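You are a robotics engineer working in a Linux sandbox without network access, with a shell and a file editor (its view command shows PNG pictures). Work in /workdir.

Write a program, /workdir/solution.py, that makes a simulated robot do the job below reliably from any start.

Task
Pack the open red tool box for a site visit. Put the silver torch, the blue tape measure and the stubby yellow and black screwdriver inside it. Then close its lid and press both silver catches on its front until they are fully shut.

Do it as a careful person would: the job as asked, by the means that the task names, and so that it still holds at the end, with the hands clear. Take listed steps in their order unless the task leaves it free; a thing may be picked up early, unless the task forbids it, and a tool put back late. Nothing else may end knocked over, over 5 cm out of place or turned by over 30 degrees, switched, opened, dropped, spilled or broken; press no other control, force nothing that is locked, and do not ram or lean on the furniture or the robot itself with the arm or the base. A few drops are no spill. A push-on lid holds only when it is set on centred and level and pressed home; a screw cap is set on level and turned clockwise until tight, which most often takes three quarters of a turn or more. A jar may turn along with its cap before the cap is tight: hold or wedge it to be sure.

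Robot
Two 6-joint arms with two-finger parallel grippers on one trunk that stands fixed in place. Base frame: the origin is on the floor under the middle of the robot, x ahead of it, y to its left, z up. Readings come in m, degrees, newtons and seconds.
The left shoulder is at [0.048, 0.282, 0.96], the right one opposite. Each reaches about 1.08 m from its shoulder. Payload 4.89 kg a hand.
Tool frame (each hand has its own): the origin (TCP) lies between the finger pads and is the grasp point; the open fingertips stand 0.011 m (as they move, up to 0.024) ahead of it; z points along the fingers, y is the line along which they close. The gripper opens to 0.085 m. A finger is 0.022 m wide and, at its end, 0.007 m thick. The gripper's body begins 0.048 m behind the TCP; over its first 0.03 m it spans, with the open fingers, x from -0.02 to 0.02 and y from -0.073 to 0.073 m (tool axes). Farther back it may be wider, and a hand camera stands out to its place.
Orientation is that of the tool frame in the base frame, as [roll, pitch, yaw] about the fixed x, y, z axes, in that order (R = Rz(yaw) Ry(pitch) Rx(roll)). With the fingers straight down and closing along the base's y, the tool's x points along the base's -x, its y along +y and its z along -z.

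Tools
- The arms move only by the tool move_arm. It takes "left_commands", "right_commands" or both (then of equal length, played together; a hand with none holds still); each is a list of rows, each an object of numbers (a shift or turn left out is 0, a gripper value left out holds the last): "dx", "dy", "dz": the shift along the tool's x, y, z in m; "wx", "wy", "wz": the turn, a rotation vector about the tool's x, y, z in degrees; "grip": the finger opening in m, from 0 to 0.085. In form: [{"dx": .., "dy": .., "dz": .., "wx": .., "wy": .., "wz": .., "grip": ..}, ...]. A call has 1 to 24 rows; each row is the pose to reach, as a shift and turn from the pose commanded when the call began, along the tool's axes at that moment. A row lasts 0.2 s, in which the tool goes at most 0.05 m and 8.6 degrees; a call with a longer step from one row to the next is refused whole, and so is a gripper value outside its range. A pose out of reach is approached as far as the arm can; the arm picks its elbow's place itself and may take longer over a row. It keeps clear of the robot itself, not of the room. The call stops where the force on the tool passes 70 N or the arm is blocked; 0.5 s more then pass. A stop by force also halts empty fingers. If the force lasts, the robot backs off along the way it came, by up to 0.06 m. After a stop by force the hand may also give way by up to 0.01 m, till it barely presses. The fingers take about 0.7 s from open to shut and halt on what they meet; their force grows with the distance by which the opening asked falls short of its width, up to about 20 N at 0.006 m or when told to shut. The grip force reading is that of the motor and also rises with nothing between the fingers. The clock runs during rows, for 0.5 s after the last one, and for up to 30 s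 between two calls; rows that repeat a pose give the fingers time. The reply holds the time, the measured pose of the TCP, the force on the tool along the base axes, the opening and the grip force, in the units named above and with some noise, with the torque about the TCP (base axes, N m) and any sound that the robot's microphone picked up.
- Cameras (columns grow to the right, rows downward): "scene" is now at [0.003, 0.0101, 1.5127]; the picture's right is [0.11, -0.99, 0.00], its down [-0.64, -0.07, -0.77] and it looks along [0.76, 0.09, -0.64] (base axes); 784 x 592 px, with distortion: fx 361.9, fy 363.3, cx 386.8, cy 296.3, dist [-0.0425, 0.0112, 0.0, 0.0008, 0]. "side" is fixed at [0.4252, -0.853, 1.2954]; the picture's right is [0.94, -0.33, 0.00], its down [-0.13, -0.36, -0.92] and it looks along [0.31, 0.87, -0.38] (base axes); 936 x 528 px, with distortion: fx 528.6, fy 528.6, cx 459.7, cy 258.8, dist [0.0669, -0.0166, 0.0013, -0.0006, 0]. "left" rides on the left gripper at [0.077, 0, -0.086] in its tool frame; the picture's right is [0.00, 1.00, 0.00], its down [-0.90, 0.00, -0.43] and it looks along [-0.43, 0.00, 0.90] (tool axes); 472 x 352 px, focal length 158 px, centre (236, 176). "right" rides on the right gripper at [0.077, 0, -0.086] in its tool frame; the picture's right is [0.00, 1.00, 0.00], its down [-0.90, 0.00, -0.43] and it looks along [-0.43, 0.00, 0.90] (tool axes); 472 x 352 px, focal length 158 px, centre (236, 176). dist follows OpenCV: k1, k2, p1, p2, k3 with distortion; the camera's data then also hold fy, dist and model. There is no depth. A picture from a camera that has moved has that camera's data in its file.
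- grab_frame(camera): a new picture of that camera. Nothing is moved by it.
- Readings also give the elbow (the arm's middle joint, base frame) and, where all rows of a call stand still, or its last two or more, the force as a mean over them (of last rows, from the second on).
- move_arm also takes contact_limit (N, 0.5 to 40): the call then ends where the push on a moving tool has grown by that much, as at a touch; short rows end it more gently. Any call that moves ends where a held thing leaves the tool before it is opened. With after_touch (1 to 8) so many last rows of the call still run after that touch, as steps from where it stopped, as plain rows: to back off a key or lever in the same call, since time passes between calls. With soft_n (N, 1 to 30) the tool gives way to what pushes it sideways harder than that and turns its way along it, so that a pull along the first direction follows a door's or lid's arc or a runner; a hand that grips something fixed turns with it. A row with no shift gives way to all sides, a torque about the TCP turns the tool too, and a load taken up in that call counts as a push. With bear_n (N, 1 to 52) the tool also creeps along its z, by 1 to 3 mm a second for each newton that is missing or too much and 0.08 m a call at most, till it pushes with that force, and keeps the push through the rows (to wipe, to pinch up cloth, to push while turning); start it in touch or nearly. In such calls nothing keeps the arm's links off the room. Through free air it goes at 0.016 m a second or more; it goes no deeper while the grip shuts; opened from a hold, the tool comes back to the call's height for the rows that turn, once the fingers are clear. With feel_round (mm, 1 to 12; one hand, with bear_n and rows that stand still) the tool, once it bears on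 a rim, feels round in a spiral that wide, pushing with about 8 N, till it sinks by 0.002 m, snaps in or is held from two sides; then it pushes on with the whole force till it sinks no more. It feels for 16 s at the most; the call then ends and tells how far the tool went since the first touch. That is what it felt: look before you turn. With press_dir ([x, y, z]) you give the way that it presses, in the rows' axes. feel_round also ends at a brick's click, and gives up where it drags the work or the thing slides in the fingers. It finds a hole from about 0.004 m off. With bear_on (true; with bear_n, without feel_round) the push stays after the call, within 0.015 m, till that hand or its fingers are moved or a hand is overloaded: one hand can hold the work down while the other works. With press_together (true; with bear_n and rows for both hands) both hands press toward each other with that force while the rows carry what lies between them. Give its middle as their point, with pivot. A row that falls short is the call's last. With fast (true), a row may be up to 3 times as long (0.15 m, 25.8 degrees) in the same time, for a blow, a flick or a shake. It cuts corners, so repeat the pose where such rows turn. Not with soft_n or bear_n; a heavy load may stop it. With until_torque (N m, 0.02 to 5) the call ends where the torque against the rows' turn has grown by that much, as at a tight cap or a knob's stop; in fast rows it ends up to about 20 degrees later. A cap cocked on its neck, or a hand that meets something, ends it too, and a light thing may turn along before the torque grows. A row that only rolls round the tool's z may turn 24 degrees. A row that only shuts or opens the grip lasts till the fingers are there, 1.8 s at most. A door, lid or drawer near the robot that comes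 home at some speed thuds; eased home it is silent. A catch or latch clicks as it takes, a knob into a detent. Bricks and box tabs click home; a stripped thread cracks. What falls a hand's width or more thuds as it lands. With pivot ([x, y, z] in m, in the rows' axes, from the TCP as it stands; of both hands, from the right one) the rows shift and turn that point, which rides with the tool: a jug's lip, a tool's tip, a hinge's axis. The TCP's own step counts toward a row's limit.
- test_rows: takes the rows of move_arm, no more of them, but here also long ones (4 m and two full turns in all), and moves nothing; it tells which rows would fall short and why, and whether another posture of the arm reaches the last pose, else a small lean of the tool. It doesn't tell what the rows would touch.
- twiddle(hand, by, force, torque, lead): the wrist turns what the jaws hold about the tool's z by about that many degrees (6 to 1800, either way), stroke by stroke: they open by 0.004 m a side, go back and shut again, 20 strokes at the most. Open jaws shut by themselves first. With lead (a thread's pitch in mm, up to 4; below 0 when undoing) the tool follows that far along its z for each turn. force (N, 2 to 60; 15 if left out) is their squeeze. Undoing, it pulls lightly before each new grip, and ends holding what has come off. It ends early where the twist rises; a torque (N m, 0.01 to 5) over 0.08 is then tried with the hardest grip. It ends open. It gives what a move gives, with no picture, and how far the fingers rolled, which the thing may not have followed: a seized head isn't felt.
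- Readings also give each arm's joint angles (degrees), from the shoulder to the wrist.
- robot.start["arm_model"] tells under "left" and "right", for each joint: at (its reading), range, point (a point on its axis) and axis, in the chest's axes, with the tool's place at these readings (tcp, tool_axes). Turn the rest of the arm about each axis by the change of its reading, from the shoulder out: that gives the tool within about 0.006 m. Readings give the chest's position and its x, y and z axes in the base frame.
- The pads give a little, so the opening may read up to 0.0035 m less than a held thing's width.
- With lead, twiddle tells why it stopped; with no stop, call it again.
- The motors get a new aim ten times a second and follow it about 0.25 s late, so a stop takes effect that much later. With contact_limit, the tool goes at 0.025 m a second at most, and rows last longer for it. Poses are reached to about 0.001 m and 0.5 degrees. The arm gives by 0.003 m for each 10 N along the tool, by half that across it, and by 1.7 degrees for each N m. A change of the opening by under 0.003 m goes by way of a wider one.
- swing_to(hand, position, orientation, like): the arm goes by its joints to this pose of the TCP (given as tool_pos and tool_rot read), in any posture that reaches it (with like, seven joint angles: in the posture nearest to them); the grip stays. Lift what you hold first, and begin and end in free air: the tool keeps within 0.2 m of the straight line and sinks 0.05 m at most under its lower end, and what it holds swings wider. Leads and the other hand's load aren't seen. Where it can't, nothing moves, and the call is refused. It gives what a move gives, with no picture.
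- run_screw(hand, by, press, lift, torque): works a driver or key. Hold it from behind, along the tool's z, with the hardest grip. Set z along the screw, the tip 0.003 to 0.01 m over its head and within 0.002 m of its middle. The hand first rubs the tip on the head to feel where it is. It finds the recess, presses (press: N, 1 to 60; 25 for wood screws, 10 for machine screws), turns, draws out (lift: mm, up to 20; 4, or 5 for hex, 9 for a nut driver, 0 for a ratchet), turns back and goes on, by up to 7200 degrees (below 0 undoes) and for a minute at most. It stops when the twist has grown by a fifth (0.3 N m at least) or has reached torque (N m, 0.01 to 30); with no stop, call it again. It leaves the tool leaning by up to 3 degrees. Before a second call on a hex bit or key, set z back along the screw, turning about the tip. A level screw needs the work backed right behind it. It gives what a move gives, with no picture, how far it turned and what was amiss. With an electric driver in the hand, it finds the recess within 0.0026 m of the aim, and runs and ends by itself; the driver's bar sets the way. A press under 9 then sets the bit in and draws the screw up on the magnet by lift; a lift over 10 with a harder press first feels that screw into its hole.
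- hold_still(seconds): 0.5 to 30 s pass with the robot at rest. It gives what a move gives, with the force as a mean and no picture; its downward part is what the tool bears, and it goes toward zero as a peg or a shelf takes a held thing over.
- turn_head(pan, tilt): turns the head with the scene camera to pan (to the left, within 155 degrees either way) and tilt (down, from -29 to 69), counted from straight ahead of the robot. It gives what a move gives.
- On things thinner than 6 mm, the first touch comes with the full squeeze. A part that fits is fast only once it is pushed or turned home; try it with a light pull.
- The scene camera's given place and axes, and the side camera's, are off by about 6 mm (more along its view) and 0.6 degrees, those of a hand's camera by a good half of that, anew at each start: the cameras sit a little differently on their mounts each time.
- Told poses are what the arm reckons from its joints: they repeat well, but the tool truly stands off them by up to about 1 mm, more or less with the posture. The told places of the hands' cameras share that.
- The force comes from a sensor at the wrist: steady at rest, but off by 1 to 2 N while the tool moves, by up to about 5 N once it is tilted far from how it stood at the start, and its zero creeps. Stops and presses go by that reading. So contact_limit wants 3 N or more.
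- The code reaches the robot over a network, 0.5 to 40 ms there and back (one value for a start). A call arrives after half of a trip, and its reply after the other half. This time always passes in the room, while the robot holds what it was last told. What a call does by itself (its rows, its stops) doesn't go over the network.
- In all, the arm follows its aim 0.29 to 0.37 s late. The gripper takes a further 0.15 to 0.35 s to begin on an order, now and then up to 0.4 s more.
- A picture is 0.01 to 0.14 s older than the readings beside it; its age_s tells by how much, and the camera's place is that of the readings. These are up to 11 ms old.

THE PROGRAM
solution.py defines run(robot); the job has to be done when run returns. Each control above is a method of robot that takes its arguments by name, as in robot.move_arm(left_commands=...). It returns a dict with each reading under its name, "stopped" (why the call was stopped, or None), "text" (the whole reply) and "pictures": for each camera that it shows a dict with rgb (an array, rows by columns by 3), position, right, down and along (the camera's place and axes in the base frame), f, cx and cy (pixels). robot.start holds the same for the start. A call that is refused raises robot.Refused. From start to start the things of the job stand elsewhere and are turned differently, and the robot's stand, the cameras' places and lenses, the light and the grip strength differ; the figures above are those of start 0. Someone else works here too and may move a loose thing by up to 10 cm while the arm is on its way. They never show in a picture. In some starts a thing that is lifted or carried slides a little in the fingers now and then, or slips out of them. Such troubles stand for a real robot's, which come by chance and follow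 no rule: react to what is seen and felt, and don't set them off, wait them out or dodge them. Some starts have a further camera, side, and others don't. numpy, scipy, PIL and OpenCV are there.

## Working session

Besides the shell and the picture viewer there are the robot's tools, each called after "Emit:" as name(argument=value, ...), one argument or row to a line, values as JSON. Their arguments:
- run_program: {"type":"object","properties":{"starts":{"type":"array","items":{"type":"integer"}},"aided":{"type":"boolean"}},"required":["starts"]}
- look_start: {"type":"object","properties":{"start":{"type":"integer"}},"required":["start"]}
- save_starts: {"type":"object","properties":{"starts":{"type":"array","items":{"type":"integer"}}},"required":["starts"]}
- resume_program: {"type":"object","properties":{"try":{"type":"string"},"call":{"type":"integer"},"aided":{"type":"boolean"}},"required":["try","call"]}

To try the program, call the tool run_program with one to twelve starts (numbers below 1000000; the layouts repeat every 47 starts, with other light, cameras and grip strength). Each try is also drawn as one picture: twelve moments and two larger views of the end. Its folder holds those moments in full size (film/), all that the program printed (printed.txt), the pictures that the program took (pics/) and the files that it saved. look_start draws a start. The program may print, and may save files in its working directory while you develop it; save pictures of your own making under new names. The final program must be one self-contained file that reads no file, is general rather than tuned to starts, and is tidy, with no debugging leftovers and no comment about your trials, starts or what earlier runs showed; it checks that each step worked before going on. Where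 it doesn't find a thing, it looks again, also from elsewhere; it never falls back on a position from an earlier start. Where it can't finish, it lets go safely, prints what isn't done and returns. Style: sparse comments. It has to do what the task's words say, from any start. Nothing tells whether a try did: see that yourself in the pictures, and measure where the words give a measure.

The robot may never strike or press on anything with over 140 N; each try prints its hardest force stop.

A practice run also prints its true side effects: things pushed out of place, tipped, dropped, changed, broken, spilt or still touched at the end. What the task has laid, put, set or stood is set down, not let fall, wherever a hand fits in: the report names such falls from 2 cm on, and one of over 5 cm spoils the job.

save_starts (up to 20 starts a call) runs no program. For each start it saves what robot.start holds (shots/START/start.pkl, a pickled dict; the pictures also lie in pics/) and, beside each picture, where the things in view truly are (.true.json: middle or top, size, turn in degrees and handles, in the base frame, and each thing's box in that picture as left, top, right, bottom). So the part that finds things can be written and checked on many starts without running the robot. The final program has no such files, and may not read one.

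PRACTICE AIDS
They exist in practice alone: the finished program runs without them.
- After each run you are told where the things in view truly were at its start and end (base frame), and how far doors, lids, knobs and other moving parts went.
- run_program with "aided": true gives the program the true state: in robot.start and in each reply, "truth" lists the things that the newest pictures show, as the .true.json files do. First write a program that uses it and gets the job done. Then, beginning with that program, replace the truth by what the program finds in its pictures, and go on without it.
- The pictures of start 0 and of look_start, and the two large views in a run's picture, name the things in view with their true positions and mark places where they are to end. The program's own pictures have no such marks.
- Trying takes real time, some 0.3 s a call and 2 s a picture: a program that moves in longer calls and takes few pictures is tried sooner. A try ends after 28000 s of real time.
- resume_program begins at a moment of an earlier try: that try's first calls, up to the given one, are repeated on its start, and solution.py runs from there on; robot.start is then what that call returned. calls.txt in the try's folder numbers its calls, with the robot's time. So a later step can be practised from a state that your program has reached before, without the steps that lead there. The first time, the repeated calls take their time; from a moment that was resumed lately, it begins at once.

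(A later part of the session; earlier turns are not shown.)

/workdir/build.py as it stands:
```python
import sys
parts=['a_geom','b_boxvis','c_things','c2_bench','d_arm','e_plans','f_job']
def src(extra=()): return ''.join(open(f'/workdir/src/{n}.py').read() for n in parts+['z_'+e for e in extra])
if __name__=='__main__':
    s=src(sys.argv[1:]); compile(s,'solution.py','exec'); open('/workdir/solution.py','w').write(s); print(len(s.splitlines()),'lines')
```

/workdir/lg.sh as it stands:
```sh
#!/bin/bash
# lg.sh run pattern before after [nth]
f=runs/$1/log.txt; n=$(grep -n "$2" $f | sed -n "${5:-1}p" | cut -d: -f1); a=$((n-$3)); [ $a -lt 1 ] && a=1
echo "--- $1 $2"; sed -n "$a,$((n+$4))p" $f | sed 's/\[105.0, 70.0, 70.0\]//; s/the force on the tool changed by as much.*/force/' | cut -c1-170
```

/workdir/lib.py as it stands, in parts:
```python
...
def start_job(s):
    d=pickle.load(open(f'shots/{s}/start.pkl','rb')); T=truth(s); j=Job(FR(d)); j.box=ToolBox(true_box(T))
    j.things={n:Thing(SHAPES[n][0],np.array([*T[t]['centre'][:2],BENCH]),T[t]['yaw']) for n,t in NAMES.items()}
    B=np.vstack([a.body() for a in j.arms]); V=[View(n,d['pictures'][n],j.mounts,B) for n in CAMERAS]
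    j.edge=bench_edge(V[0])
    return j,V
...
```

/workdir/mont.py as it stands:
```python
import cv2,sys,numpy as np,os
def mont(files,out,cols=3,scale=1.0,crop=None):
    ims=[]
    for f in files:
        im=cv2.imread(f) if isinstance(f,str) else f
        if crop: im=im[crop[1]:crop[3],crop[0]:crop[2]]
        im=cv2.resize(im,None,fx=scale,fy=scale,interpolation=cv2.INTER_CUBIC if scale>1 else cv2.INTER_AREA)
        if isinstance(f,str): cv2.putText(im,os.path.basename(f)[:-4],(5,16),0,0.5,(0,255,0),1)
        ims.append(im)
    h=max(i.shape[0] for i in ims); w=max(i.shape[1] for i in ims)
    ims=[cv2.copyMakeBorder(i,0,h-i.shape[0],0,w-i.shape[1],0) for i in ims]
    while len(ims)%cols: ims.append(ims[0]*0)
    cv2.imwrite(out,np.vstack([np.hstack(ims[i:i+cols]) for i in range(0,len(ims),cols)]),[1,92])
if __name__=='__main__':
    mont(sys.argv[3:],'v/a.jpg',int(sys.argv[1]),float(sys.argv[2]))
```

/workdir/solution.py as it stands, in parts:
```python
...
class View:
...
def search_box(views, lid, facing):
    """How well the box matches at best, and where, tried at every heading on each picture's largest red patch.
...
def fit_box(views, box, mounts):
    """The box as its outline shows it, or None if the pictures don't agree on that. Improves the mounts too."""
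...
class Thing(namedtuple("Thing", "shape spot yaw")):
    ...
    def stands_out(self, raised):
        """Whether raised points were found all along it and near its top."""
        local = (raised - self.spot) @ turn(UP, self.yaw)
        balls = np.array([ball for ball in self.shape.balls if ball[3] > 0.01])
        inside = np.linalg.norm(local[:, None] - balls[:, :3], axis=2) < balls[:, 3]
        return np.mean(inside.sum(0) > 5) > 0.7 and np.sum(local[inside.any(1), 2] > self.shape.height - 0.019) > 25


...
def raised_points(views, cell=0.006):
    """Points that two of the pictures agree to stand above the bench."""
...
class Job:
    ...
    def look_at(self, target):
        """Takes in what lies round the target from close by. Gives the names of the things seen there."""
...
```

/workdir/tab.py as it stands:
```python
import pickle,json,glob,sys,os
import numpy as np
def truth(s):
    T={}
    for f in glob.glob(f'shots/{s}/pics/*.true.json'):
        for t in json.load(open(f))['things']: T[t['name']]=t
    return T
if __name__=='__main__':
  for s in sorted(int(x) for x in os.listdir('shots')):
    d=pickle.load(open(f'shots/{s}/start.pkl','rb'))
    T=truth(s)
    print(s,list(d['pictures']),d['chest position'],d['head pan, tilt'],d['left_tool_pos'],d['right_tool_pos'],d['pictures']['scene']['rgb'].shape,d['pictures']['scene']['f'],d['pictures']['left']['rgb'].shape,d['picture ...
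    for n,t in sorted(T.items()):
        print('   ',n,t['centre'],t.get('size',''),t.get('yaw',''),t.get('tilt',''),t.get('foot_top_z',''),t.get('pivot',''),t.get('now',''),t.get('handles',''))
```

Emit:
run_program(
  starts=[0,10,12,14,24,2,4,6],
  aided=true,
)

```text
start 0: the program ran to its end; ended at 286 s after 146 calls; force stops 0; side effects: stubby screwdriver was dropped, not set down; stubby screwdriver was let fall 16 cm into its place; picture: runs/021_start0/film.png
truly, at the start (base frame, m): torch middle [0.788, -0.33, 0.732], turned 135.0 degrees; tool box middle [0.803, 0.0, 0.777], turned -90.0 degrees; tape measure middle [0.653, -0.279, 0.743], turned -44.0 degrees; stubby screwdriver middle [0.828, 0.489, 0.726], turned -60.0 degrees; tool box lid middle [0.954, 0.0, 0.942], turned to 105.0 degrees (shut 0.0, open 105.0); left tool box catch middle [0.667, 0.12, 0.812], turned to 70.0 degrees (shut 0.0, open 70.0); right tool box catch middle [0.667, -0.12, 0.812], turned to 70.0 degrees (shut 0.0, open 70.0)
truly, at the end (base frame, m): torch middle [0.809, -0.001, 0.73], turned 51.0 degrees; tool box middle [0.803, 0.0, 0.777], turned -90.0 degrees; tape measure middle [0.84, -0.129, 0.747], turned -38.0 degrees; stubby screwdriver middle [0.789, 0.129, 0.731], turned 142.0 degrees; tool box lid middle [0.954, 0.0, 0.942], turned to 105.0 degrees (shut 0.0, open 105.0); left tool box catch middle [0.667, 0.12, 0.812], turned to 70.0 degrees (shut 0.0, open 70.0); right tool box catch middle [0.667, -0.12, 0.812], turned to 70.0 degrees (shut 0.0, open 70.0)
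truly, parts that move: tool box lid turns from 0 (shut) to 105 (open) degrees: 105 at the start, 105 to 105 on the way, 105 at the end; left tool box catch turns from 0 (shut) to 70 (open) degrees: 70 at the start, 70 to 70 on the way, 70 at the end; right tool box catch turns from 0 (shut) to 70 (open) degrees: 70 at the start, 70 to 70 on the way, 70 at the end; vice handle turns from 0 (shut) to -360 (open) degrees: -0.7 at the start, -0.7 to -0.7 on the way, -0.7 at the end; sliding vice jaw slides from -78 (shut) to 32 (open) mm: 0 at the start, 0 to 0 on the way, 0 at the end; spindle collet turns from 0 (shut) to 360 (open) degrees: 0 at the start, 0 to 0 on the way, 0 at the end; emergency stop button slides from 0 (shut) to 8 (open) mm: 0 at the start, 0 to 0 on the way, 0 at the end; speed dial turns from 0 (shut) to 260 (open) degrees: 0 at the start, 0 to 0 on the way, 0 at the end
the torch slipped out of the fingers
the tape measure slipped out of the fingers
the screwdriver slipped out of the fingers
Not done: close the lid, shut catch 1, shut catch 2

start 10: the program ran to its end; ended at 307 s after 154 calls; force stops 0; side effects: none; picture: runs/021_start10/film.png
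truly, at the start (base frame, m): torch middle [0.796, -0.434, 0.732], turned 83.0 degrees; tool box middle [0.723, 0.023, 0.777], turned 97.0 degrees; tape measure middle [0.671, -0.508, 0.743], turned 26.0 degrees; stubby screwdriver middle [0.756, 0.601, 0.726], turned -172.0 degrees; tool box lid middle [0.573, 0.004, 0.942], turned to 105.0 degrees (shut 0.0, open 105.0); left tool box catch middle [0.873, -0.079, 0.812], turned to 70.0 degrees (shut 0.0, open 70.0); right tool box catch middle [0.843, 0.159, 0.812], turned to 70.0 degrees (shut 0.0, open 70.0)
truly, at the end (base frame, m): torch middle [0.754, -0.009, 0.735], turned -82.0 degrees; tool box middle [0.723, 0.023, 0.777], turned 97.0 degrees; tape measure middle [0.691, -0.114, 0.747], turned -123.0 degrees; stubby screwdriver middle [0.696, 0.143, 0.728], turned 48.0 degrees; tool box lid middle [0.573, 0.004, 0.942], turned to 105.0 degrees (shut 0.0, open 105.0); left tool box catch middle [0.873, -0.079, 0.812], turned to 70.0 degrees (shut 0.0, open 70.0); right tool box catch middle [0.843, 0.159, 0.812], turned to 70.0 degrees (shut 0.0, open 70.0)
truly, parts that move: tool box lid turns from 0 (shut) to 105 (open) degrees: 105 at the start, 105 to 105 on the way, 105 at the end; left tool box catch turns from 0 (shut) to 70 (open) degrees: 70 at the start, 70 to 70 on the way, 70 at the end; right tool box catch turns from 0 (shut) to 70 (open) degrees: 70 at the start, 70 to 70 on the way, 70 at the end; vice handle turns from 0 (shut) to -360 (open) degrees: -0.7 at the start, -0.7 to -0.7 on the way, -0.7 at the end; sliding vice jaw slides from -78 (shut) to 32 (open) mm: 0 at the start, 0 to 0 on the way, 0 at the end; emergency stop button slides from 0 (shut) to 8 (open) mm: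 0 at the start, 0 to 0 on the way, 0 at the end; speed dial turns from 0 (shut) to 260 (open) degrees: 0 at the start, 0 to 0 on the way, 0 at the end; run switch turns from 0 (shut) to 70 (open) degrees: 0 at the start, 0 to 0 on the way, 0 at the end
the torch slipped out of the fingers
found no safe way to move the torch
the tape measure slipped out of the fingers
the screwdriver slipped out of the fingers
Not done: close the lid, shut catch 1, shut catch 2

start 12: the program ran to its end; ended at 647 s after 351 calls; force stops 0; side effects: tape measure was dropped, not set down; tape measure was let fall 39 cm into its place; picture: runs/021_start12/film.png
truly, at the start (base frame, m): torch middle [0.704, -0.279, 0.732], turned 58.0 degrees; tool box middle [0.814, 0.028, 0.777], turned 171.0 degrees; tape measure middle [0.797, -0.423, 0.743], turned 65.0 degrees; stubby screwdriver middle [0.83, 0.36, 0.726], turned 79.0 degrees; tool box lid middle [0.789, -0.121, 0.942], turned to 105.0 degrees (shut 0.0, open 105.0); left tool box catch middle [0.955, 0.142, 0.812], turned to 70.0 degrees (shut 0.0, open 70.0); right tool box catch middle [0.718, 0.182, 0.812], turned to 70.0 degrees (shut 0.0, open 70.0)
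truly, at the end (base frame, m): torch middle [0.815, 0.034, 0.73], turned -167.0 degrees; tool box middle [0.814, 0.028, 0.777], turned 171.0 degrees; tape measure middle [0.686, -0.234, 0.744], turned 59.0 degrees; stubby screwdriver middle [0.693, 0.072, 0.728], turned 125.0 degrees; tool box lid middle [0.789, -0.121, 0.942], turned to 105.0 degrees (shut 0.0, open 105.0); left tool box catch middle [0.955, 0.142, 0.812], turned to 70.0 degrees (shut 0.0, open 70.0); right tool box catch middle [0.718, 0.182, 0.812], turned to 70.0 degrees (shut 0.0, open 70.0)
truly, parts that move: tool box lid turns from 0 (shut) to 105 (open) degrees: 105 at the start, 105 to 105 on the way, 105 at the end; left tool box catch turns from 0 (shut) to 70 (open) degrees: 70 at the start, 70 to 70 on the way, 70 at the end; right tool box catch turns from 0 (shut) to 70 (open) degrees: 70 at the start, 70 to 70 on the way, 70 at the end; emergency stop button slides from 0 (shut) to 8 (open) mm: 0 at the start, 0 to 0 on the way, 0 at the end; spindle collet turns from 0 (shut) to 360 (open) degrees: 0 at the start, 0 to 0 on the way, 0 at the end; sliding vice jaw slides from -78 (shut) to 32 (open) mm: 0 at the start, 0 to 0 on the way, 0 at the end; vice handle turns from 0 (shut) to -360 (open) degrees: -0.7 at the start, -0.7 to -0.7 on the way, -0.7 at the end; speed dial turns from 0 (shut) to 260 (open) degrees: 0 at the start, 0 to 0 on the way, 0 at the end
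the torch slipped out of the fingers
the tape measure slipped out of the fingers
the tape measure is nowhere to be seen
the screwdriver slipped out of the fingers
the tape measure is nowhere to be seen
gave up on the tape measure
Not done: pack the tape measure, close the lid, shut catch 1, shut catch 2

start 14: the program ran to its end; ended at 577 s after 312 calls; force stops 0; side effects: tape measure on the floor; picture: runs/021_start14/film.png
truly, at the start (base frame, m): torch middle [0.736, -0.402, 0.732], turned -66.0 degrees; tool box middle [0.78, 0.081, 0.777], turned -10.0 degrees; tape measure middle [0.642, -0.492, 0.743], turned -92.0 degrees; stubby screwdriver middle [0.744, 0.425, 0.726], turned -139.0 degrees; tool box lid middle [0.805, 0.23, 0.942], turned to 105.0 degrees (shut 0.0, open 105.0); left tool box catch middle [0.639, -0.033, 0.812], turned to 70.0 degrees (shut 0.0, open 70.0); right tool box catch middle [0.876, -0.073, 0.812], turned to 70.0 degrees (shut 0.0, open 70.0)
truly, at the end (base frame, m): torch middle [0.781, 0.085, 0.736], turned 142.0 degrees; tool box middle [0.78, 0.081, 0.777], turned -10.0 degrees; tape measure middle [0.545, 0.048, 0.034], turned -26.0 degrees; stubby screwdriver middle [0.648, 0.165, 0.728], turned 117.0 degrees; tool box lid middle [0.805, 0.23, 0.942], turned to 105.0 degrees (shut 0.0, open 105.0); left tool box catch middle [0.639, -0.033, 0.812], turned to 70.0 degrees (shut 0.0, open 70.0); right tool box catch middle [0.876, -0.073, 0.812], turned to 70.0 degrees (shut 0.0, open 70.0)
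truly, parts that move: tool box lid turns from 0 (shut) to 105 (open) degrees: 105 at the start, 105 to 105 on the way, 105 at the end; left tool box catch turns from 0 (shut) to 70 (open) degrees: 70 at the start, 70 to 70 on the way, 70 at the end; right tool box catch turns from 0 (shut) to 70 (open) degrees: 70 at the start, 70 to 70 on the way, 70 at the end; vice handle turns from 0 (shut) to -360 (open) degrees: -0.7 at the start, -0.7 to -0.7 on the way, -0.7 at the end; sliding vice jaw slides from -78 (shut) to 32 (open) mm: 0 at the start, 0 to 0 on the way, 0 at the end; emergency stop button slides from 0 (shut) to 8 (open) mm: 0 at the start, 0 to 0 on the way, 0 at the end; speed dial turns from 0 (shut) to 260 (open) degrees: 0 at the start, 0 to 0 on the way, 0 at the end; run switch turns from 0 (shut) to 70 (open) degrees: 0 at the start, 0 to 0 on the way, 0 at the end
the torch slipped out of the fingers
the tape measure slipped out of the fingers
the tape measure is nowhere to be seen
the screwdriver slipped out of the fingers
the tape measure is nowhere to be seen
gave up on the tape measure
Not done: pack the tape measure, close the lid, shut catch 1, shut catch 2

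start 24: the program ran to its end; ended at 774 s after 457 calls; force stops 0; side effects: tape measure on the floor; stubby screwdriver on the floor; picture: runs/021_start24/film.png
truly, at the start (base frame, m): torch middle [0.774, -0.189, 0.732], turned -175.0 degrees; tool box middle [0.774, 0.103, 0.777], turned 90.0 degrees; tape measure middle [0.672, -0.289, 0.743], turned -171.0 degrees; stubby screwdriver middle [0.651, 0.447, 0.726], turned 13.0 degrees; tool box lid middle [0.623, 0.102, 0.942], turned to 105.0 degrees (shut 0.0, open 105.0); left tool box catch middle [0.91, -0.017, 0.812], turned to 70.0 degrees (shut 0.0, open 70.0); right tool box catch middle [0.91, 0.223, 0.812], turned to 70.0 degrees (shut 0.0, open 70.0)
truly, at the end (base frame, m): torch middle [0.774, 0.095, 0.735], turned -105.0 degrees; tool box middle [0.774, 0.103, 0.777], turned 90.0 degrees; tape measure middle [0.227, -0.189, 0.033], turned 158.0 degrees; stubby screwdriver middle [0.265, 0.218, 0.013], turned 35.0 degrees; tool box lid middle [0.623, 0.102, 0.942], turned to 105.0 degrees (shut 0.0, open 105.0); left tool box catch middle [0.91, -0.017, 0.812], turned to 70.0 degrees (shut 0.0, open 70.0); right tool box catch middle [0.91, 0.223, 0.812], turned to 70.0 degrees (shut 0.0, open 70.0)
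truly, parts that move: tool box lid turns from 0 (shut) to 105 (open) degrees: 105 at the start, 105 to 105 on the way, 105 at the end; left tool box catch turns from 0 (shut) to 70 (open) degrees: 70 at the start, 70 to 70 on the way, 70 at the end; right tool box catch turns from 0 (shut) to 70 (open) degrees: 70 at the start, 70 to 70 on the way, 70 at the end; vice handle turns from 0 (shut) to -360 (open) degrees: -0.7 at the start, -0.7 to -0.7 on the way, -0.7 at the end; sliding vice jaw slides from -78 (shut) to 32 (open) mm: 0 at the start, 0 to 0 on the way, 0 at the end; spindle collet turns from 0 (shut) to 360 (open) degrees: 0 at the start, 0 to 0 on the way, 0 at the end; emergency stop button slides from 0 (shut) to 8 (open) mm: 0 at the start, 0 to 0 on the way, 0 at the end; speed dial turns from 0 (shut) to 260 (open) degrees: 0 at the start, 0 to 0 on the way, 0 at the end
the torch slipped out of the fingers
the tape measure slipped out of the fingers
the tape measure is nowhere to be seen
the screwdriver slipped out of the fingers
the screwdriver is nowhere to be seen
the tape measure is nowhere to be seen
the screwdriver is nowhere to be seen
gave up on the tape measure
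Not done: pack the tape measure, pack the screwdriver, close the lid, shut catch 1, shut catch 2

start 2: the program ran to its end; ended at 317 s after 160 calls; force stops 0; side effects: tape measure was dropped, not set down; stubby screwdriver was dropped, not set down; tape measure was let fall 16 cm into its place; stubby screwdriver was let fall 17 cm into its place; picture: runs/021_start2/film.png
truly, at the start (base frame, m): torch middle [0.705, -0.202, 0.732], turned -149.0 degrees; tool box middle [0.803, 0.1, 0.777], turned -90.0 degrees; tape measure middle [0.637, -0.453, 0.743], turned 147.0 degrees; stubby screwdriver middle [0.622, 0.372, 0.726], turned -88.0 degrees; tool box lid middle [0.954, 0.1, 0.942], turned to 105.0 degrees (shut 0.0, open 105.0); left tool box catch middle [0.667, 0.22, 0.812], turned to 70.0 degrees (shut 0.0, open 70.0); right tool box catch middle [0.667, -0.02, 0.812], turned to 70.0 degrees (shut 0.0, open 70.0)
truly, at the end (base frame, m): torch middle [0.817, 0.1, 0.729], turned -86.0 degrees; tool box middle [0.803, 0.1, 0.777], turned -90.0 degrees; tape measure middle [0.865, -0.012, 0.73], turned 82.0 degrees; stubby screwdriver middle [0.786, 0.219, 0.723], turned -120.0 degrees; tool box lid middle [0.954, 0.1, 0.942], turned to 105.0 degrees (shut 0.0, open 105.0); left tool box catch middle [0.667, 0.22, 0.812], turned to 70.0 degrees (shut 0.0, open 70.0); right tool box catch middle [0.667, -0.02, 0.812], turned to 70.0 degrees (shut 0.0, open 70.0)
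truly, parts that move: tool box lid turns from 0 (shut) to 105 (open) degrees: 105 at the start, 105 to 105 on the way, 105 at the end; left tool box catch turns from 0 (shut) to 70 (open) degrees: 70 at the start, 70 to 70 on the way, 70 at the end; right tool box catch turns from 0 (shut) to 70 (open) degrees: 70 at the start, 70 to 70 on the way, 70 at the end; vice handle turns from 0 (shut) to -360 (open) degrees: -0.7 at the start, -0.7 to -0.7 on the way, -0.7 at the end; sliding vice jaw slides from -78 (shut) to 32 (open) mm: 0 at the start, 0 to 0 on the way, 0 at the end; spindle collet turns from 0 (shut) to 360 (open) degrees: 0 at the start, 0 to 0 on the way, 0 at the end; emergency stop button slides from 0 (shut) to 8 (open) mm: 0 at the start, 0 to 0 on the way, 0 at the end
the torch slipped out of the fingers
the tape measure slipped out of the fingers
the tape measure has moved
the screwdriver slipped out of the fingers
Not done: close the lid, shut catch 1, shut catch 2

start 4: the program ran to its end; ended at 318 s after 156 calls; force stops 0; side effects: stubby screwdriver was dropped, not set down; stubby screwdriver was let fall 16 cm into its place; picture: runs/021_start4/film.png
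truly, at the start (base frame, m): torch middle [0.844, -0.432, 0.732], turned -110.0 degrees; tool box middle [0.77, 0.044, 0.777], turned -101.0 degrees; tape measure middle [0.705, -0.278, 0.743], turned -21.0 degrees; stubby screwdriver middle [0.821, 0.481, 0.726], turned 63.0 degrees; tool box lid middle [0.918, 0.017, 0.942], turned to 105.0 degrees (shut 0.0, open 105.0); left tool box catch middle [0.658, 0.187, 0.812], turned to 70.0 degrees (shut 0.0, open 70.0); right tool box catch middle [0.615, -0.049, 0.812], turned to 70.0 degrees (shut 0.0, open 70.0)
truly, at the end (base frame, m): torch middle [0.799, 0.042, 0.736], turned -124.0 degrees; tool box middle [0.77, 0.044, 0.777], turned -100.0 degrees; tape measure middle [0.769, -0.094, 0.747], turned 127.0 degrees; stubby screwdriver middle [0.779, 0.169, 0.723], turned 33.0 degrees; tool box lid middle [0.919, 0.017, 0.942], turned to 105.0 degrees (shut 0.0, open 105.0); left tool box catch middle [0.658, 0.187, 0.812], turned to 70.0 degrees (shut 0.0, open 70.0); right tool box catch middle [0.615, -0.049, 0.812], turned to 70.0 degrees (shut 0.0, open 70.0)
truly, parts that move: tool box lid turns from 0 (shut) to 105 (open) degrees: 105 at the start, 105 to 105 on the way, 105 at the end; left tool box catch turns from 0 (shut) to 70 (open) degrees: 70 at the start, 70 to 70 on the way, 70 at the end; right tool box catch turns from 0 (shut) to 70 (open) degrees: 70 at the start, 70 to 70 on the way, 70 at the end; vice handle turns from 0 (shut) to -360 (open) degrees: -0.7 at the start, -0.7 to -0.7 on the way, -0.7 at the end; sliding vice jaw slides from -78 (shut) to 32 (open) mm: 0 at the start, 0 to 0 on the way, 0 at the end; emergency stop button slides from 0 (shut) to 8 (open) mm: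 0 at the start, 0 to 0 on the way, 0 at the end; speed dial turns from 0 (shut) to 260 (open) degrees: 0 at the start, 0 to 0 on the way, 0 at the end; run switch turns from 0 (shut) to 70 (open) degrees: 0 at the start, 0 to 0 on the way, 0 at the end
the torch slipped out of the fingers
the tape measure slipped out of the fingers
the screwdriver slipped out of the fingers
the screwdriver slipped out of the fingers
Not done: close the lid, shut catch 1, shut catch 2

start 6: the program ran to its end; ended at 294 s after 141 calls; force stops 0; side effects: none; picture: runs/021_start6/film.png
truly, at the start (base frame, m): torch middle [0.813, -0.164, 0.732], turned 79.0 degrees; tool box middle [0.703, 0.18, 0.777], turned -87.0 degrees; tape measure middle [0.804, -0.305, 0.743], turned -150.0 degrees; stubby screwdriver middle [0.772, 0.52, 0.726], turned -134.0 degrees; tool box lid middle [0.854, 0.187, 0.942], turned to 105.0 degrees (shut 0.0, open 105.0); left tool box catch middle [0.562, 0.293, 0.812], turned to 70.0 degrees (shut 0.0, open 70.0); right tool box catch middle [0.573, 0.053, 0.812], turned to 70.0 degrees (shut 0.0, open 70.0)
truly, at the end (base frame, m): torch middle [0.712, 0.179, 0.734], turned 65.0 degrees; tool box middle [0.703, 0.18, 0.777], turned -87.0 degrees; tape measure middle [0.741, 0.057, 0.747], turned 133.0 degrees; stubby screwdriver middle [0.69, 0.309, 0.728], turned 138.0 degrees; tool box lid middle [0.854, 0.187, 0.942], turned to 105.0 degrees (shut 0.0, open 105.0); left tool box catch middle [0.562, 0.293, 0.812], turned to 70.0 degrees (shut 0.0, open 70.0); right tool box catch middle [0.573, 0.053, 0.812], turned to 70.0 degrees (shut 0.0, open 70.0)
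truly, parts that move: tool box lid turns from 0 (shut) to 105 (open) degrees: 105 at the start, 105 to 105 on the way, 105 at the end; left tool box catch turns from 0 (shut) to 70 (open) degrees: 70 at the start, 70 to 70 on the way, 70 at the end; right tool box catch turns from 0 (shut) to 70 (open) degrees: 70 at the start, 70 to 70 on the way, 70 at the end; vice handle turns from 0 (shut) to -360 (open) degrees: -0.7 at the start, -0.7 to -0.7 on the way, -0.7 at the end; sliding vice jaw slides from -78 (shut) to 32 (open) mm: 0 at the start, 0 to 0 on the way, 0 at the end; emergency stop button slides from 0 (shut) to 8 (open) mm: 0 at the start, 0 to 0 on the way, 0 at the end; speed dial turns from 0 (shut) to 260 (open) degrees: 0 at the start, 0 to 0 on the way, 0 at the end; run switch turns from 0 (shut) to 70 (open) degrees: 0 at the start, 0 to 0 on the way, 0 at the end
the torch slipped out of the fingers
the tape measure slipped out of the fingers
the screwdriver slipped out of the fingers
Not done: close the lid, shut catch 1, shut catch 2
```

```bash
cd /workdir && ./lg.sh 021_start0 FAULT 3 45 3; grep -n "find tape\|TROUBLE\|FAULT\| look " runs/021_start12/log.txt | cut -c1-230 | sed -n 12,60p
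```

```text
--- 021_start0 FAULT
219   mv l 3  0.0 t 187 [819. 510. 738.] gap 36.0 19.5 F [-0.1, 0.3, 1.1]   
221   mv l 5   t 189 [818. 508. 822.] gap 36.0 19.7 F [0.2, -0.1, -0.6]   
226   mv l 20   t 193 [811. 172. 913.] gap 36.0 19.8 F [0.1, 0.3, 0.4]   
226 FAULT drop 19 25 [811.3 171.8 913.4]
228   mv l 3  0.048 t 195 [811. 172. 913.] gap 48.0 0.0 F [0.5, 0.0, 0.7]   
230   mv l 3  0.0 t 197 [811. 172. 913.] gap 0.0 16.4 F [0.3, 0.4, 0.9]   
230 TROUBLE the left arm did not arrive (None)
232   mv l 3  0.0 t 198 [811. 172. 913.] gap 0.0 16.1 F [0.2, 0.3, 0.3]   
232 TROUBLE the screwdriver slipped out of the fingers
232 == seek screwdriver
232 look [811.2 172.  710. ]
232 plan_vantage left 9.3
232 plan_vantage right 10.8
232 route 2 [ -11.3   38.5   66.9   -3.5    7.6 -115.1]
234   mv l 4   t 200 [783. 172. 956.] gap 0.0 16.7 F [0.6, 0.2, 0.3]   
236   mv l 3  0.085 t 202 [783. 172. 956.] gap 85.2 0.0 F [0.2, 0.5, 0.1]   
238   mv l 3   t 203 [762. 121. 947.] gap 85.2 0.0 F [0.5, 0.5, 1.0]   
239   mv l 3   t 205 [825. 137. 955.] gap 85.2 0.1 F [-0.1, -0.1, 0.9]   
242 box ['l', 'l', 'l', 's'] [809.4   1.2 179.8] 105 err [-0.6  1.2 -0.2] moved False pic 38
248 find torch ['l', 'l', 'l'] pic 38 [(0.5, 0.04, [813.0, -4.0], 240), (0.32, 0.04, [982.0, 338.0], 444)] ([0.809, -0.001, 0.73], 52.0, 143)
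248 find tape measure ['l', 'l', 'l'] pic 38 [] ([0.84, -0.129, 0.747], -38.0, 1)
248 find screwdriver ['l', 'l', 'l'] pic 38 [(0.56, 0.033, [831.0, 83.0], 236), (0.11, 0.033, [908.0, 311.0], 78)] ([0.833, 0.081, 0.731], -122.0, 42)
249 seen {'screwdriver', 'torch'} clutter 8136
249 look [830.7  83.1 710. ]
249 plan_vantage left 8.8
249 plan_vantage right 10.1
249 route 2 [  -6.3   37.3   72.6   -7.3  -10.8 -125.2]
252   mv l 4   t 210 [790. 157. 943.] gap 85.2 0.0 F [0.0, -0.7, 0.3]   
254   mv l 3   t 212 [784. 106. 952.] gap 85.2 0.0 F [0.5, 0.1, 0.0]   
255   mv l 3   t 213 [840. 135. 952.] gap 85.2 0.0 F [0.1, -0.6, 0.0]   
257 box ['l', 'l', 'l', 's'] [809.4   0.8 179.9] 105 err [-0.6  0.8 -0.1] moved False pic 42
264 find torch ['l', 'l', 'l'] pic 42 [(0.45, 0.04, [811.0, -1.0], 54), (0.32, 0.04, [977.0, 128.0], 270)] ([0.809, -0.001, 0.73], 52.0, 143)
265 find tape measure ['l', 'l', 'l'] pic 42 [(0.18, 0.067, [824.0, -130.0], 291)] ([0.84, -0.129, 0.747], -38.0, 1)
266 find screwdriver ['l', 'l', 'l'] pic 42 [(0.5, 0.033, [830.0, 83.0], 237), (0.5, 0.033, [830.0, 83.0], 237)] ([0.833, 0.081, 0.731], -122.0, 42)
266 seen {'screwdriver', 'torch'} clutter 8190
271 plan_transfer left 9.1
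273 plan_transfer right 8.9
273 route 2 [20. -5. 90.  0.  0.  0.]
279   mv l 16   t 225 [ 533.  451. 1175.] gap 85.2 0.0 F [0.5, -0.3, 0.0]   
287 plan_transfer left 8.7
292 plan_transfer right 0.7
292 route 3 [  27.2   63.1   29.1   -6.9   -0.3 -108.4]
296   mv r 3  0.063 t 233 [ 531. -448. 1175.] gap 63.6 0.0 F [-0.1, -0.3, -0.1]   
297 route 3 [ 26.   67.1  33.9  -9.6  -1.3 148.5]
301   mv r 24   t 239 [830.  96. 856.] gap 63.6 0.0 F [-0.5, -0.6, -0.5]   
303   mv r 2   t 240 [826.  98. 830.] gap 63.6 0.1 F [-0.8, -0.8, -0.5]   
304 find screwdriver ['r'] pic 46 [(0.58, 0.033, [831.0, 80.0], 237)] ([0.833, 0.081, 0.731], -122.0, 42)
307   mv r 18 6  t 245 [840. 101. 744.] gap 63.6 0.0 F [-0.7, -0.4, -0.5]   
309   mv r 3  0.0 t 247 [840. 101. 744.] gap 35.6 19.6 F [-1.3, -0.2, -0.1]   
91:142 look [ 802.5 -424.5  710. ]
104:162 find tape measure ['r', 'r', 'r'] pic 27 [(0.58, 0.067, [800.0, -423.0], 66), (0.23, 0.036, [812.0, -420.0], 288)] ([0.797, -0.423, 0.743], 65.0, 1)
117:195 find tape measure ['r'] pic 31 [(0.69, 0.067, [799.0, -424.0], 72)] ([0.797, -0.423, 0.743], 65.0, 1)
122:204 FAULT drop 14 37 [ 822.2 -227.1 1149.1]
125:206 TROUBLE the right arm did not arrive (None)
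127:207 TROUBLE the tape measure slipped out of the fingers
129:207 look [ 822.2 -227.3  710. ]
139:223 find tape measure ['r', 'r', 'r'] pic 35 [(0.36, 0.067, [683.0, -232.0], 600), (0.29, 0.036, [681.0, -236.0], 512)] ([0.686, -0.234, 0.744], 59.0, 103)
142:223 look [ 682.7 -231.8  710. ]
151:236 find tape measure ['r', 'r', 'r'] pic 39 [] ([0.686, -0.234, 0.744], 59.0, 103)
157:246 find tape measure ['s', 'l', 'r'] pic 42 [(0.33, 0.067, [690.0, -231.0], 69), (0.28, 0.036, [673.0, -226.0], 429)] ([0.686, -0.234, 0.744], 59.0, 103)
158:248 find tape measure ['s'] pic 42 [(0.4, 0.036, [670.0, -226.0], 219), (0.35, 0.067, [676.0, -228.0], 118)] ([0.686, -0.234, 0.744], 59.0, 103)
161:249 look [ 690. -231.  710.]
170:265 find tape measure ['r', 'r', 'r'] pic 46 [(0.2, 0.067, [687.0, -233.0], 423), (0.1, 0.036, [683.0, -235.0], 174)] ([0.686, -0.234, 0.744], 59.0, 103)
173:265 look [813.6  21.5 710. ]
185:281 find tape measure ['l', 'l', 'l'] pic 50 [] ([0.686, -0.234, 0.744], 59.0, 103)
188:281 look [766. 280. 710.]
197:300 find tape measure ['l', 'l', 'l'] pic 54 [] ([0.686, -0.234, 0.744], 59.0, 103)
200:301 look [ 766. -280.  710.]
211:322 find tape measure ['r', 'r', 'r'] pic 58 [(0.4, 0.067, [685.0, -231.0], 420), (0.32, 0.036, [685.0, -234.0], 510)] ([0.686, -0.234, 0.744], 59.0, 103)
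214:322 look [ 685. -231.  710.]
223:334 find tape measure ['r', 'r', 'r'] pic 62 [] ([0.686, -0.234, 0.744], 59.0, 103)
226:335 look [766. 550. 710.]
237:351 find tape measure ['l', 'l', 'l'] pic 66 [] ([0.686, -0.234, 0.744], 59.0, 103)
240:352 look [ 766. -550.  710.]
251:366 find tape measure ['r', 'r', 'r'] pic 70 [] ([0.686, -0.234, 0.744], 59.0, 103)
254:366 look [996.   0. 710.]
265:383 find tape measure ['l', 'l', 'l'] pic 74 [(0.32, 0.067, [1079.0, -35.0], -9), (0.27, 0.036, [1142.0, -37.0], 244)] ([0.686, -0.234, 0.744], 59.0, 103)
268:383 look [996. 280. 710.]
277:396 find tape measure ['l', 'l', 'l'] pic 78 [] ([0.686, -0.234, 0.744], 59.0, 103)
280:397 look [ 996. -280.  710.]
291:414 find tape measure ['r', 'r', 'r'] pic 82 [] ([0.686, -0.234, 0.744], 59.0, 103)
294:415 look [996. 550. 710.]
305:429 find tape measure ['l', 'l', 'l'] pic 86 [] ([0.686, -0.234, 0.744], 59.0, 103)
308:429 look [ 996. -550.  710.]
319:445 find tape measure ['r', 'r', 'r'] pic 90 [] ([0.686, -0.234, 0.744], 59.0, 103)
322:445 TROUBLE the tape measure is nowhere to be seen
324:445 look [832.5 363.1 710. ]
335:459 find tape measure ['l', 'l', 'l'] pic 94 [] ([0.686, -0.234, 0.744], 59.0, 103)
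348:479 FAULT drop 14 28 [757.6 190.9 921.9]
351:481 TROUBLE the left arm did not arrive (None)
353:482 TROUBLE the screwdriver slipped out of the fingers
355:482 look [757.6 190.9 710. ]
365:492 find tape measure ['l', 'l', 'l'] pic 99 [] ([0.686, -0.234, 0.744], 59.0, 103)
368:493 look [967.8 178.4 710. ]
377:505 find tape measure ['l', 'l', 'l'] pic 103 [(0.32, 0.067, [1095.0, -26.0], 324), (0.31, 0.036, [1122.0, -19.0], 336)] ([0.686, -0.234, 0.744], 59.0, 103)
409:605 find tape measure ['s', 'l', 'r'] pic 116 [(0.33, 0.067, [689.0, -231.0], 66), (0.29, 0.036, [671.0, -226.0], 429)] ([0.686, -0.234, 0.744], 59.0, 103)
410:606 find tape measure ['s'] pic 116 [(0.42, 0.036, [670.0, -227.0], 231), (0.35, 0.067, [673.0, -225.0], 117)] ([0.686, -0.234, 0.744], 59.0, 103)
411:606 look [ 688.5 -231.5  710. ]
```

```bash
cd /workdir && python3 build.py && python3 - <<'E'
import ast,re,collections
s=open('solution.py').read(); t=ast.parse(s)
names=collections.Counter(re.findall(r'[A-Za-z_]\w*',re.sub(r'"""[\s\S]*?"""|#.*','',s)))
defs=[n.name for n in ast.walk(t) if isinstance(n,(ast.FunctionDef,ast.ClassDef))]+[n.id for n in ast.walk(t) if isinstance(n,ast.Name) and isinstance(n.ctx,ast.Store)]+[n.attr for n in ast.walk(t) if isinstance(n,ast.Attribute) and isinstance(n.ctx,ast.Store)]+[n.arg for n in ast.walk(t) if isinstance(n,ast.arg)]
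print('once:',sorted({d for d in defs if names[d]<2}))
for f in ast.walk(t):
    if isinstance(f,ast.FunctionDef):
        st={n.id for n in ast.walk(f) if isinstance(n,ast.Name) and isinstance(n.ctx,ast.Store)}|{a.arg for a in f.args.args}
        ld={n.id for n in ast.walk(f) if isinstance(n,ast.Name) and isinstance(n.ctx,ast.Load)}
        u=st-ld-{'_','self'}
        if u: print(f.name,u)
L=s.splitlines(); print('max len',max(map(len,L)),sum(len(l)>120 for l in L),'comments',sum('#' in l for l in L),'doc',s.count('"""')//2)
for i,l in enumerate(L,1):
    if len(l)>120: print(i,len(l),l.strip()[:60])
print(re.findall(r'.*(?:open\(|truth|pickle|import).*',s))
E
cat > /tmp/t.py <<'E'
from lib import *
j,V=start_job(0)
import copy
p=dict(V[1].picture); p['rgb']=np.full_like(p['rgb'],128)
vs=[]
for d in (0,0.03,0.06):
    q=dict(p); q['position']=np.array(p['position'])+(0,d,0); vs.append(View('left',q,j.mounts))
P=raised_points(vs); print(P.shape)
print(j.things['torch'].stands_out(P))
j.close_views=lambda t: vs; j.view=lambda c: V[0]
print(j.look_at(j.box.origin), j.clutter.shape, j.box.pose)
print(fit_box(vs,j.box,j.mounts), search_box(vs,105,0))
E
PYTHONPATH=. python3 /tmp/t.py
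```

```text
1467 lines
once: ['run']
stereo_points {'cost'}
max len 130 17 comments 19 doc 63
313 126 return [((view.project(placed.to_world(p), s[3:]) - seen) * 
433 125 "dark": seen * (1 - view.red) * (1 - blue) * ramp(np.maximum
449 123 cv2.fillConvexPoly(labels, cv2.convexHull((flat * 16).astype
601 123 least = functools.reduce(np.minimum, (block.distance(points)
727 130 points += [end + across * k for k in (-0.13, 0.3, 0.55, 0.8)
846 123 return eye[:, None] + apply(axes, np.array([(-0.03, 0, 0), (
936 126 (grasp, axes), (place, place_axes), (spot, yaw) = ([v[0] for
993 123 return (arm.strain(tcp, axes, hand, room, 0.015, 0.003) + ((
997 125 value, row, flip = min(((*cheapest(lambda rows: cost(rows, f
1036 122 """The shut fingers slope in under the thumb tab, lift it fr
1052 129 points = np.concatenate([np.stack([ready, beside], 1), lift,
1169 127 self.things[name] = Thing(shape, self.box.to_world(before.to
1230 124 if np.linalg.norm(self.things[name].spot - spot) < 0.06 or n
1314 130 return arm.route(arm.solve(*start)[0], arm.solve(*goal)[0], 
1348 122 self.transfer(thing._replace(spot=thing.spot + inside * Tool
1376 125 arm, plan = self.best_plan("close the lid", lambda arm: plan
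1421 121 return self.choice(lambda arm: planner(arm, self.box, y, sel
['import functools', 'import itertools', 'import math', 'from collections import namedtuple', 'import cv2', 'import numpy as np', 'from scipy.sparse.csgraph import dijkstra', 'from scipy.spatial import cKDTree', 'from scipy.spatial.transform import Rotation']Traceback (most recent call last):
  File "/tmp/t.py", line 1, in <module>
    from lib import *
  File "/workdir/lib.py", line 3, in <module>
    from mont import mont
  File "/workdir/mont.py", line 1, in <module>
    import cv2,sys,numpy as np,os
ModuleNotFoundError: No module named 'cv2'
```

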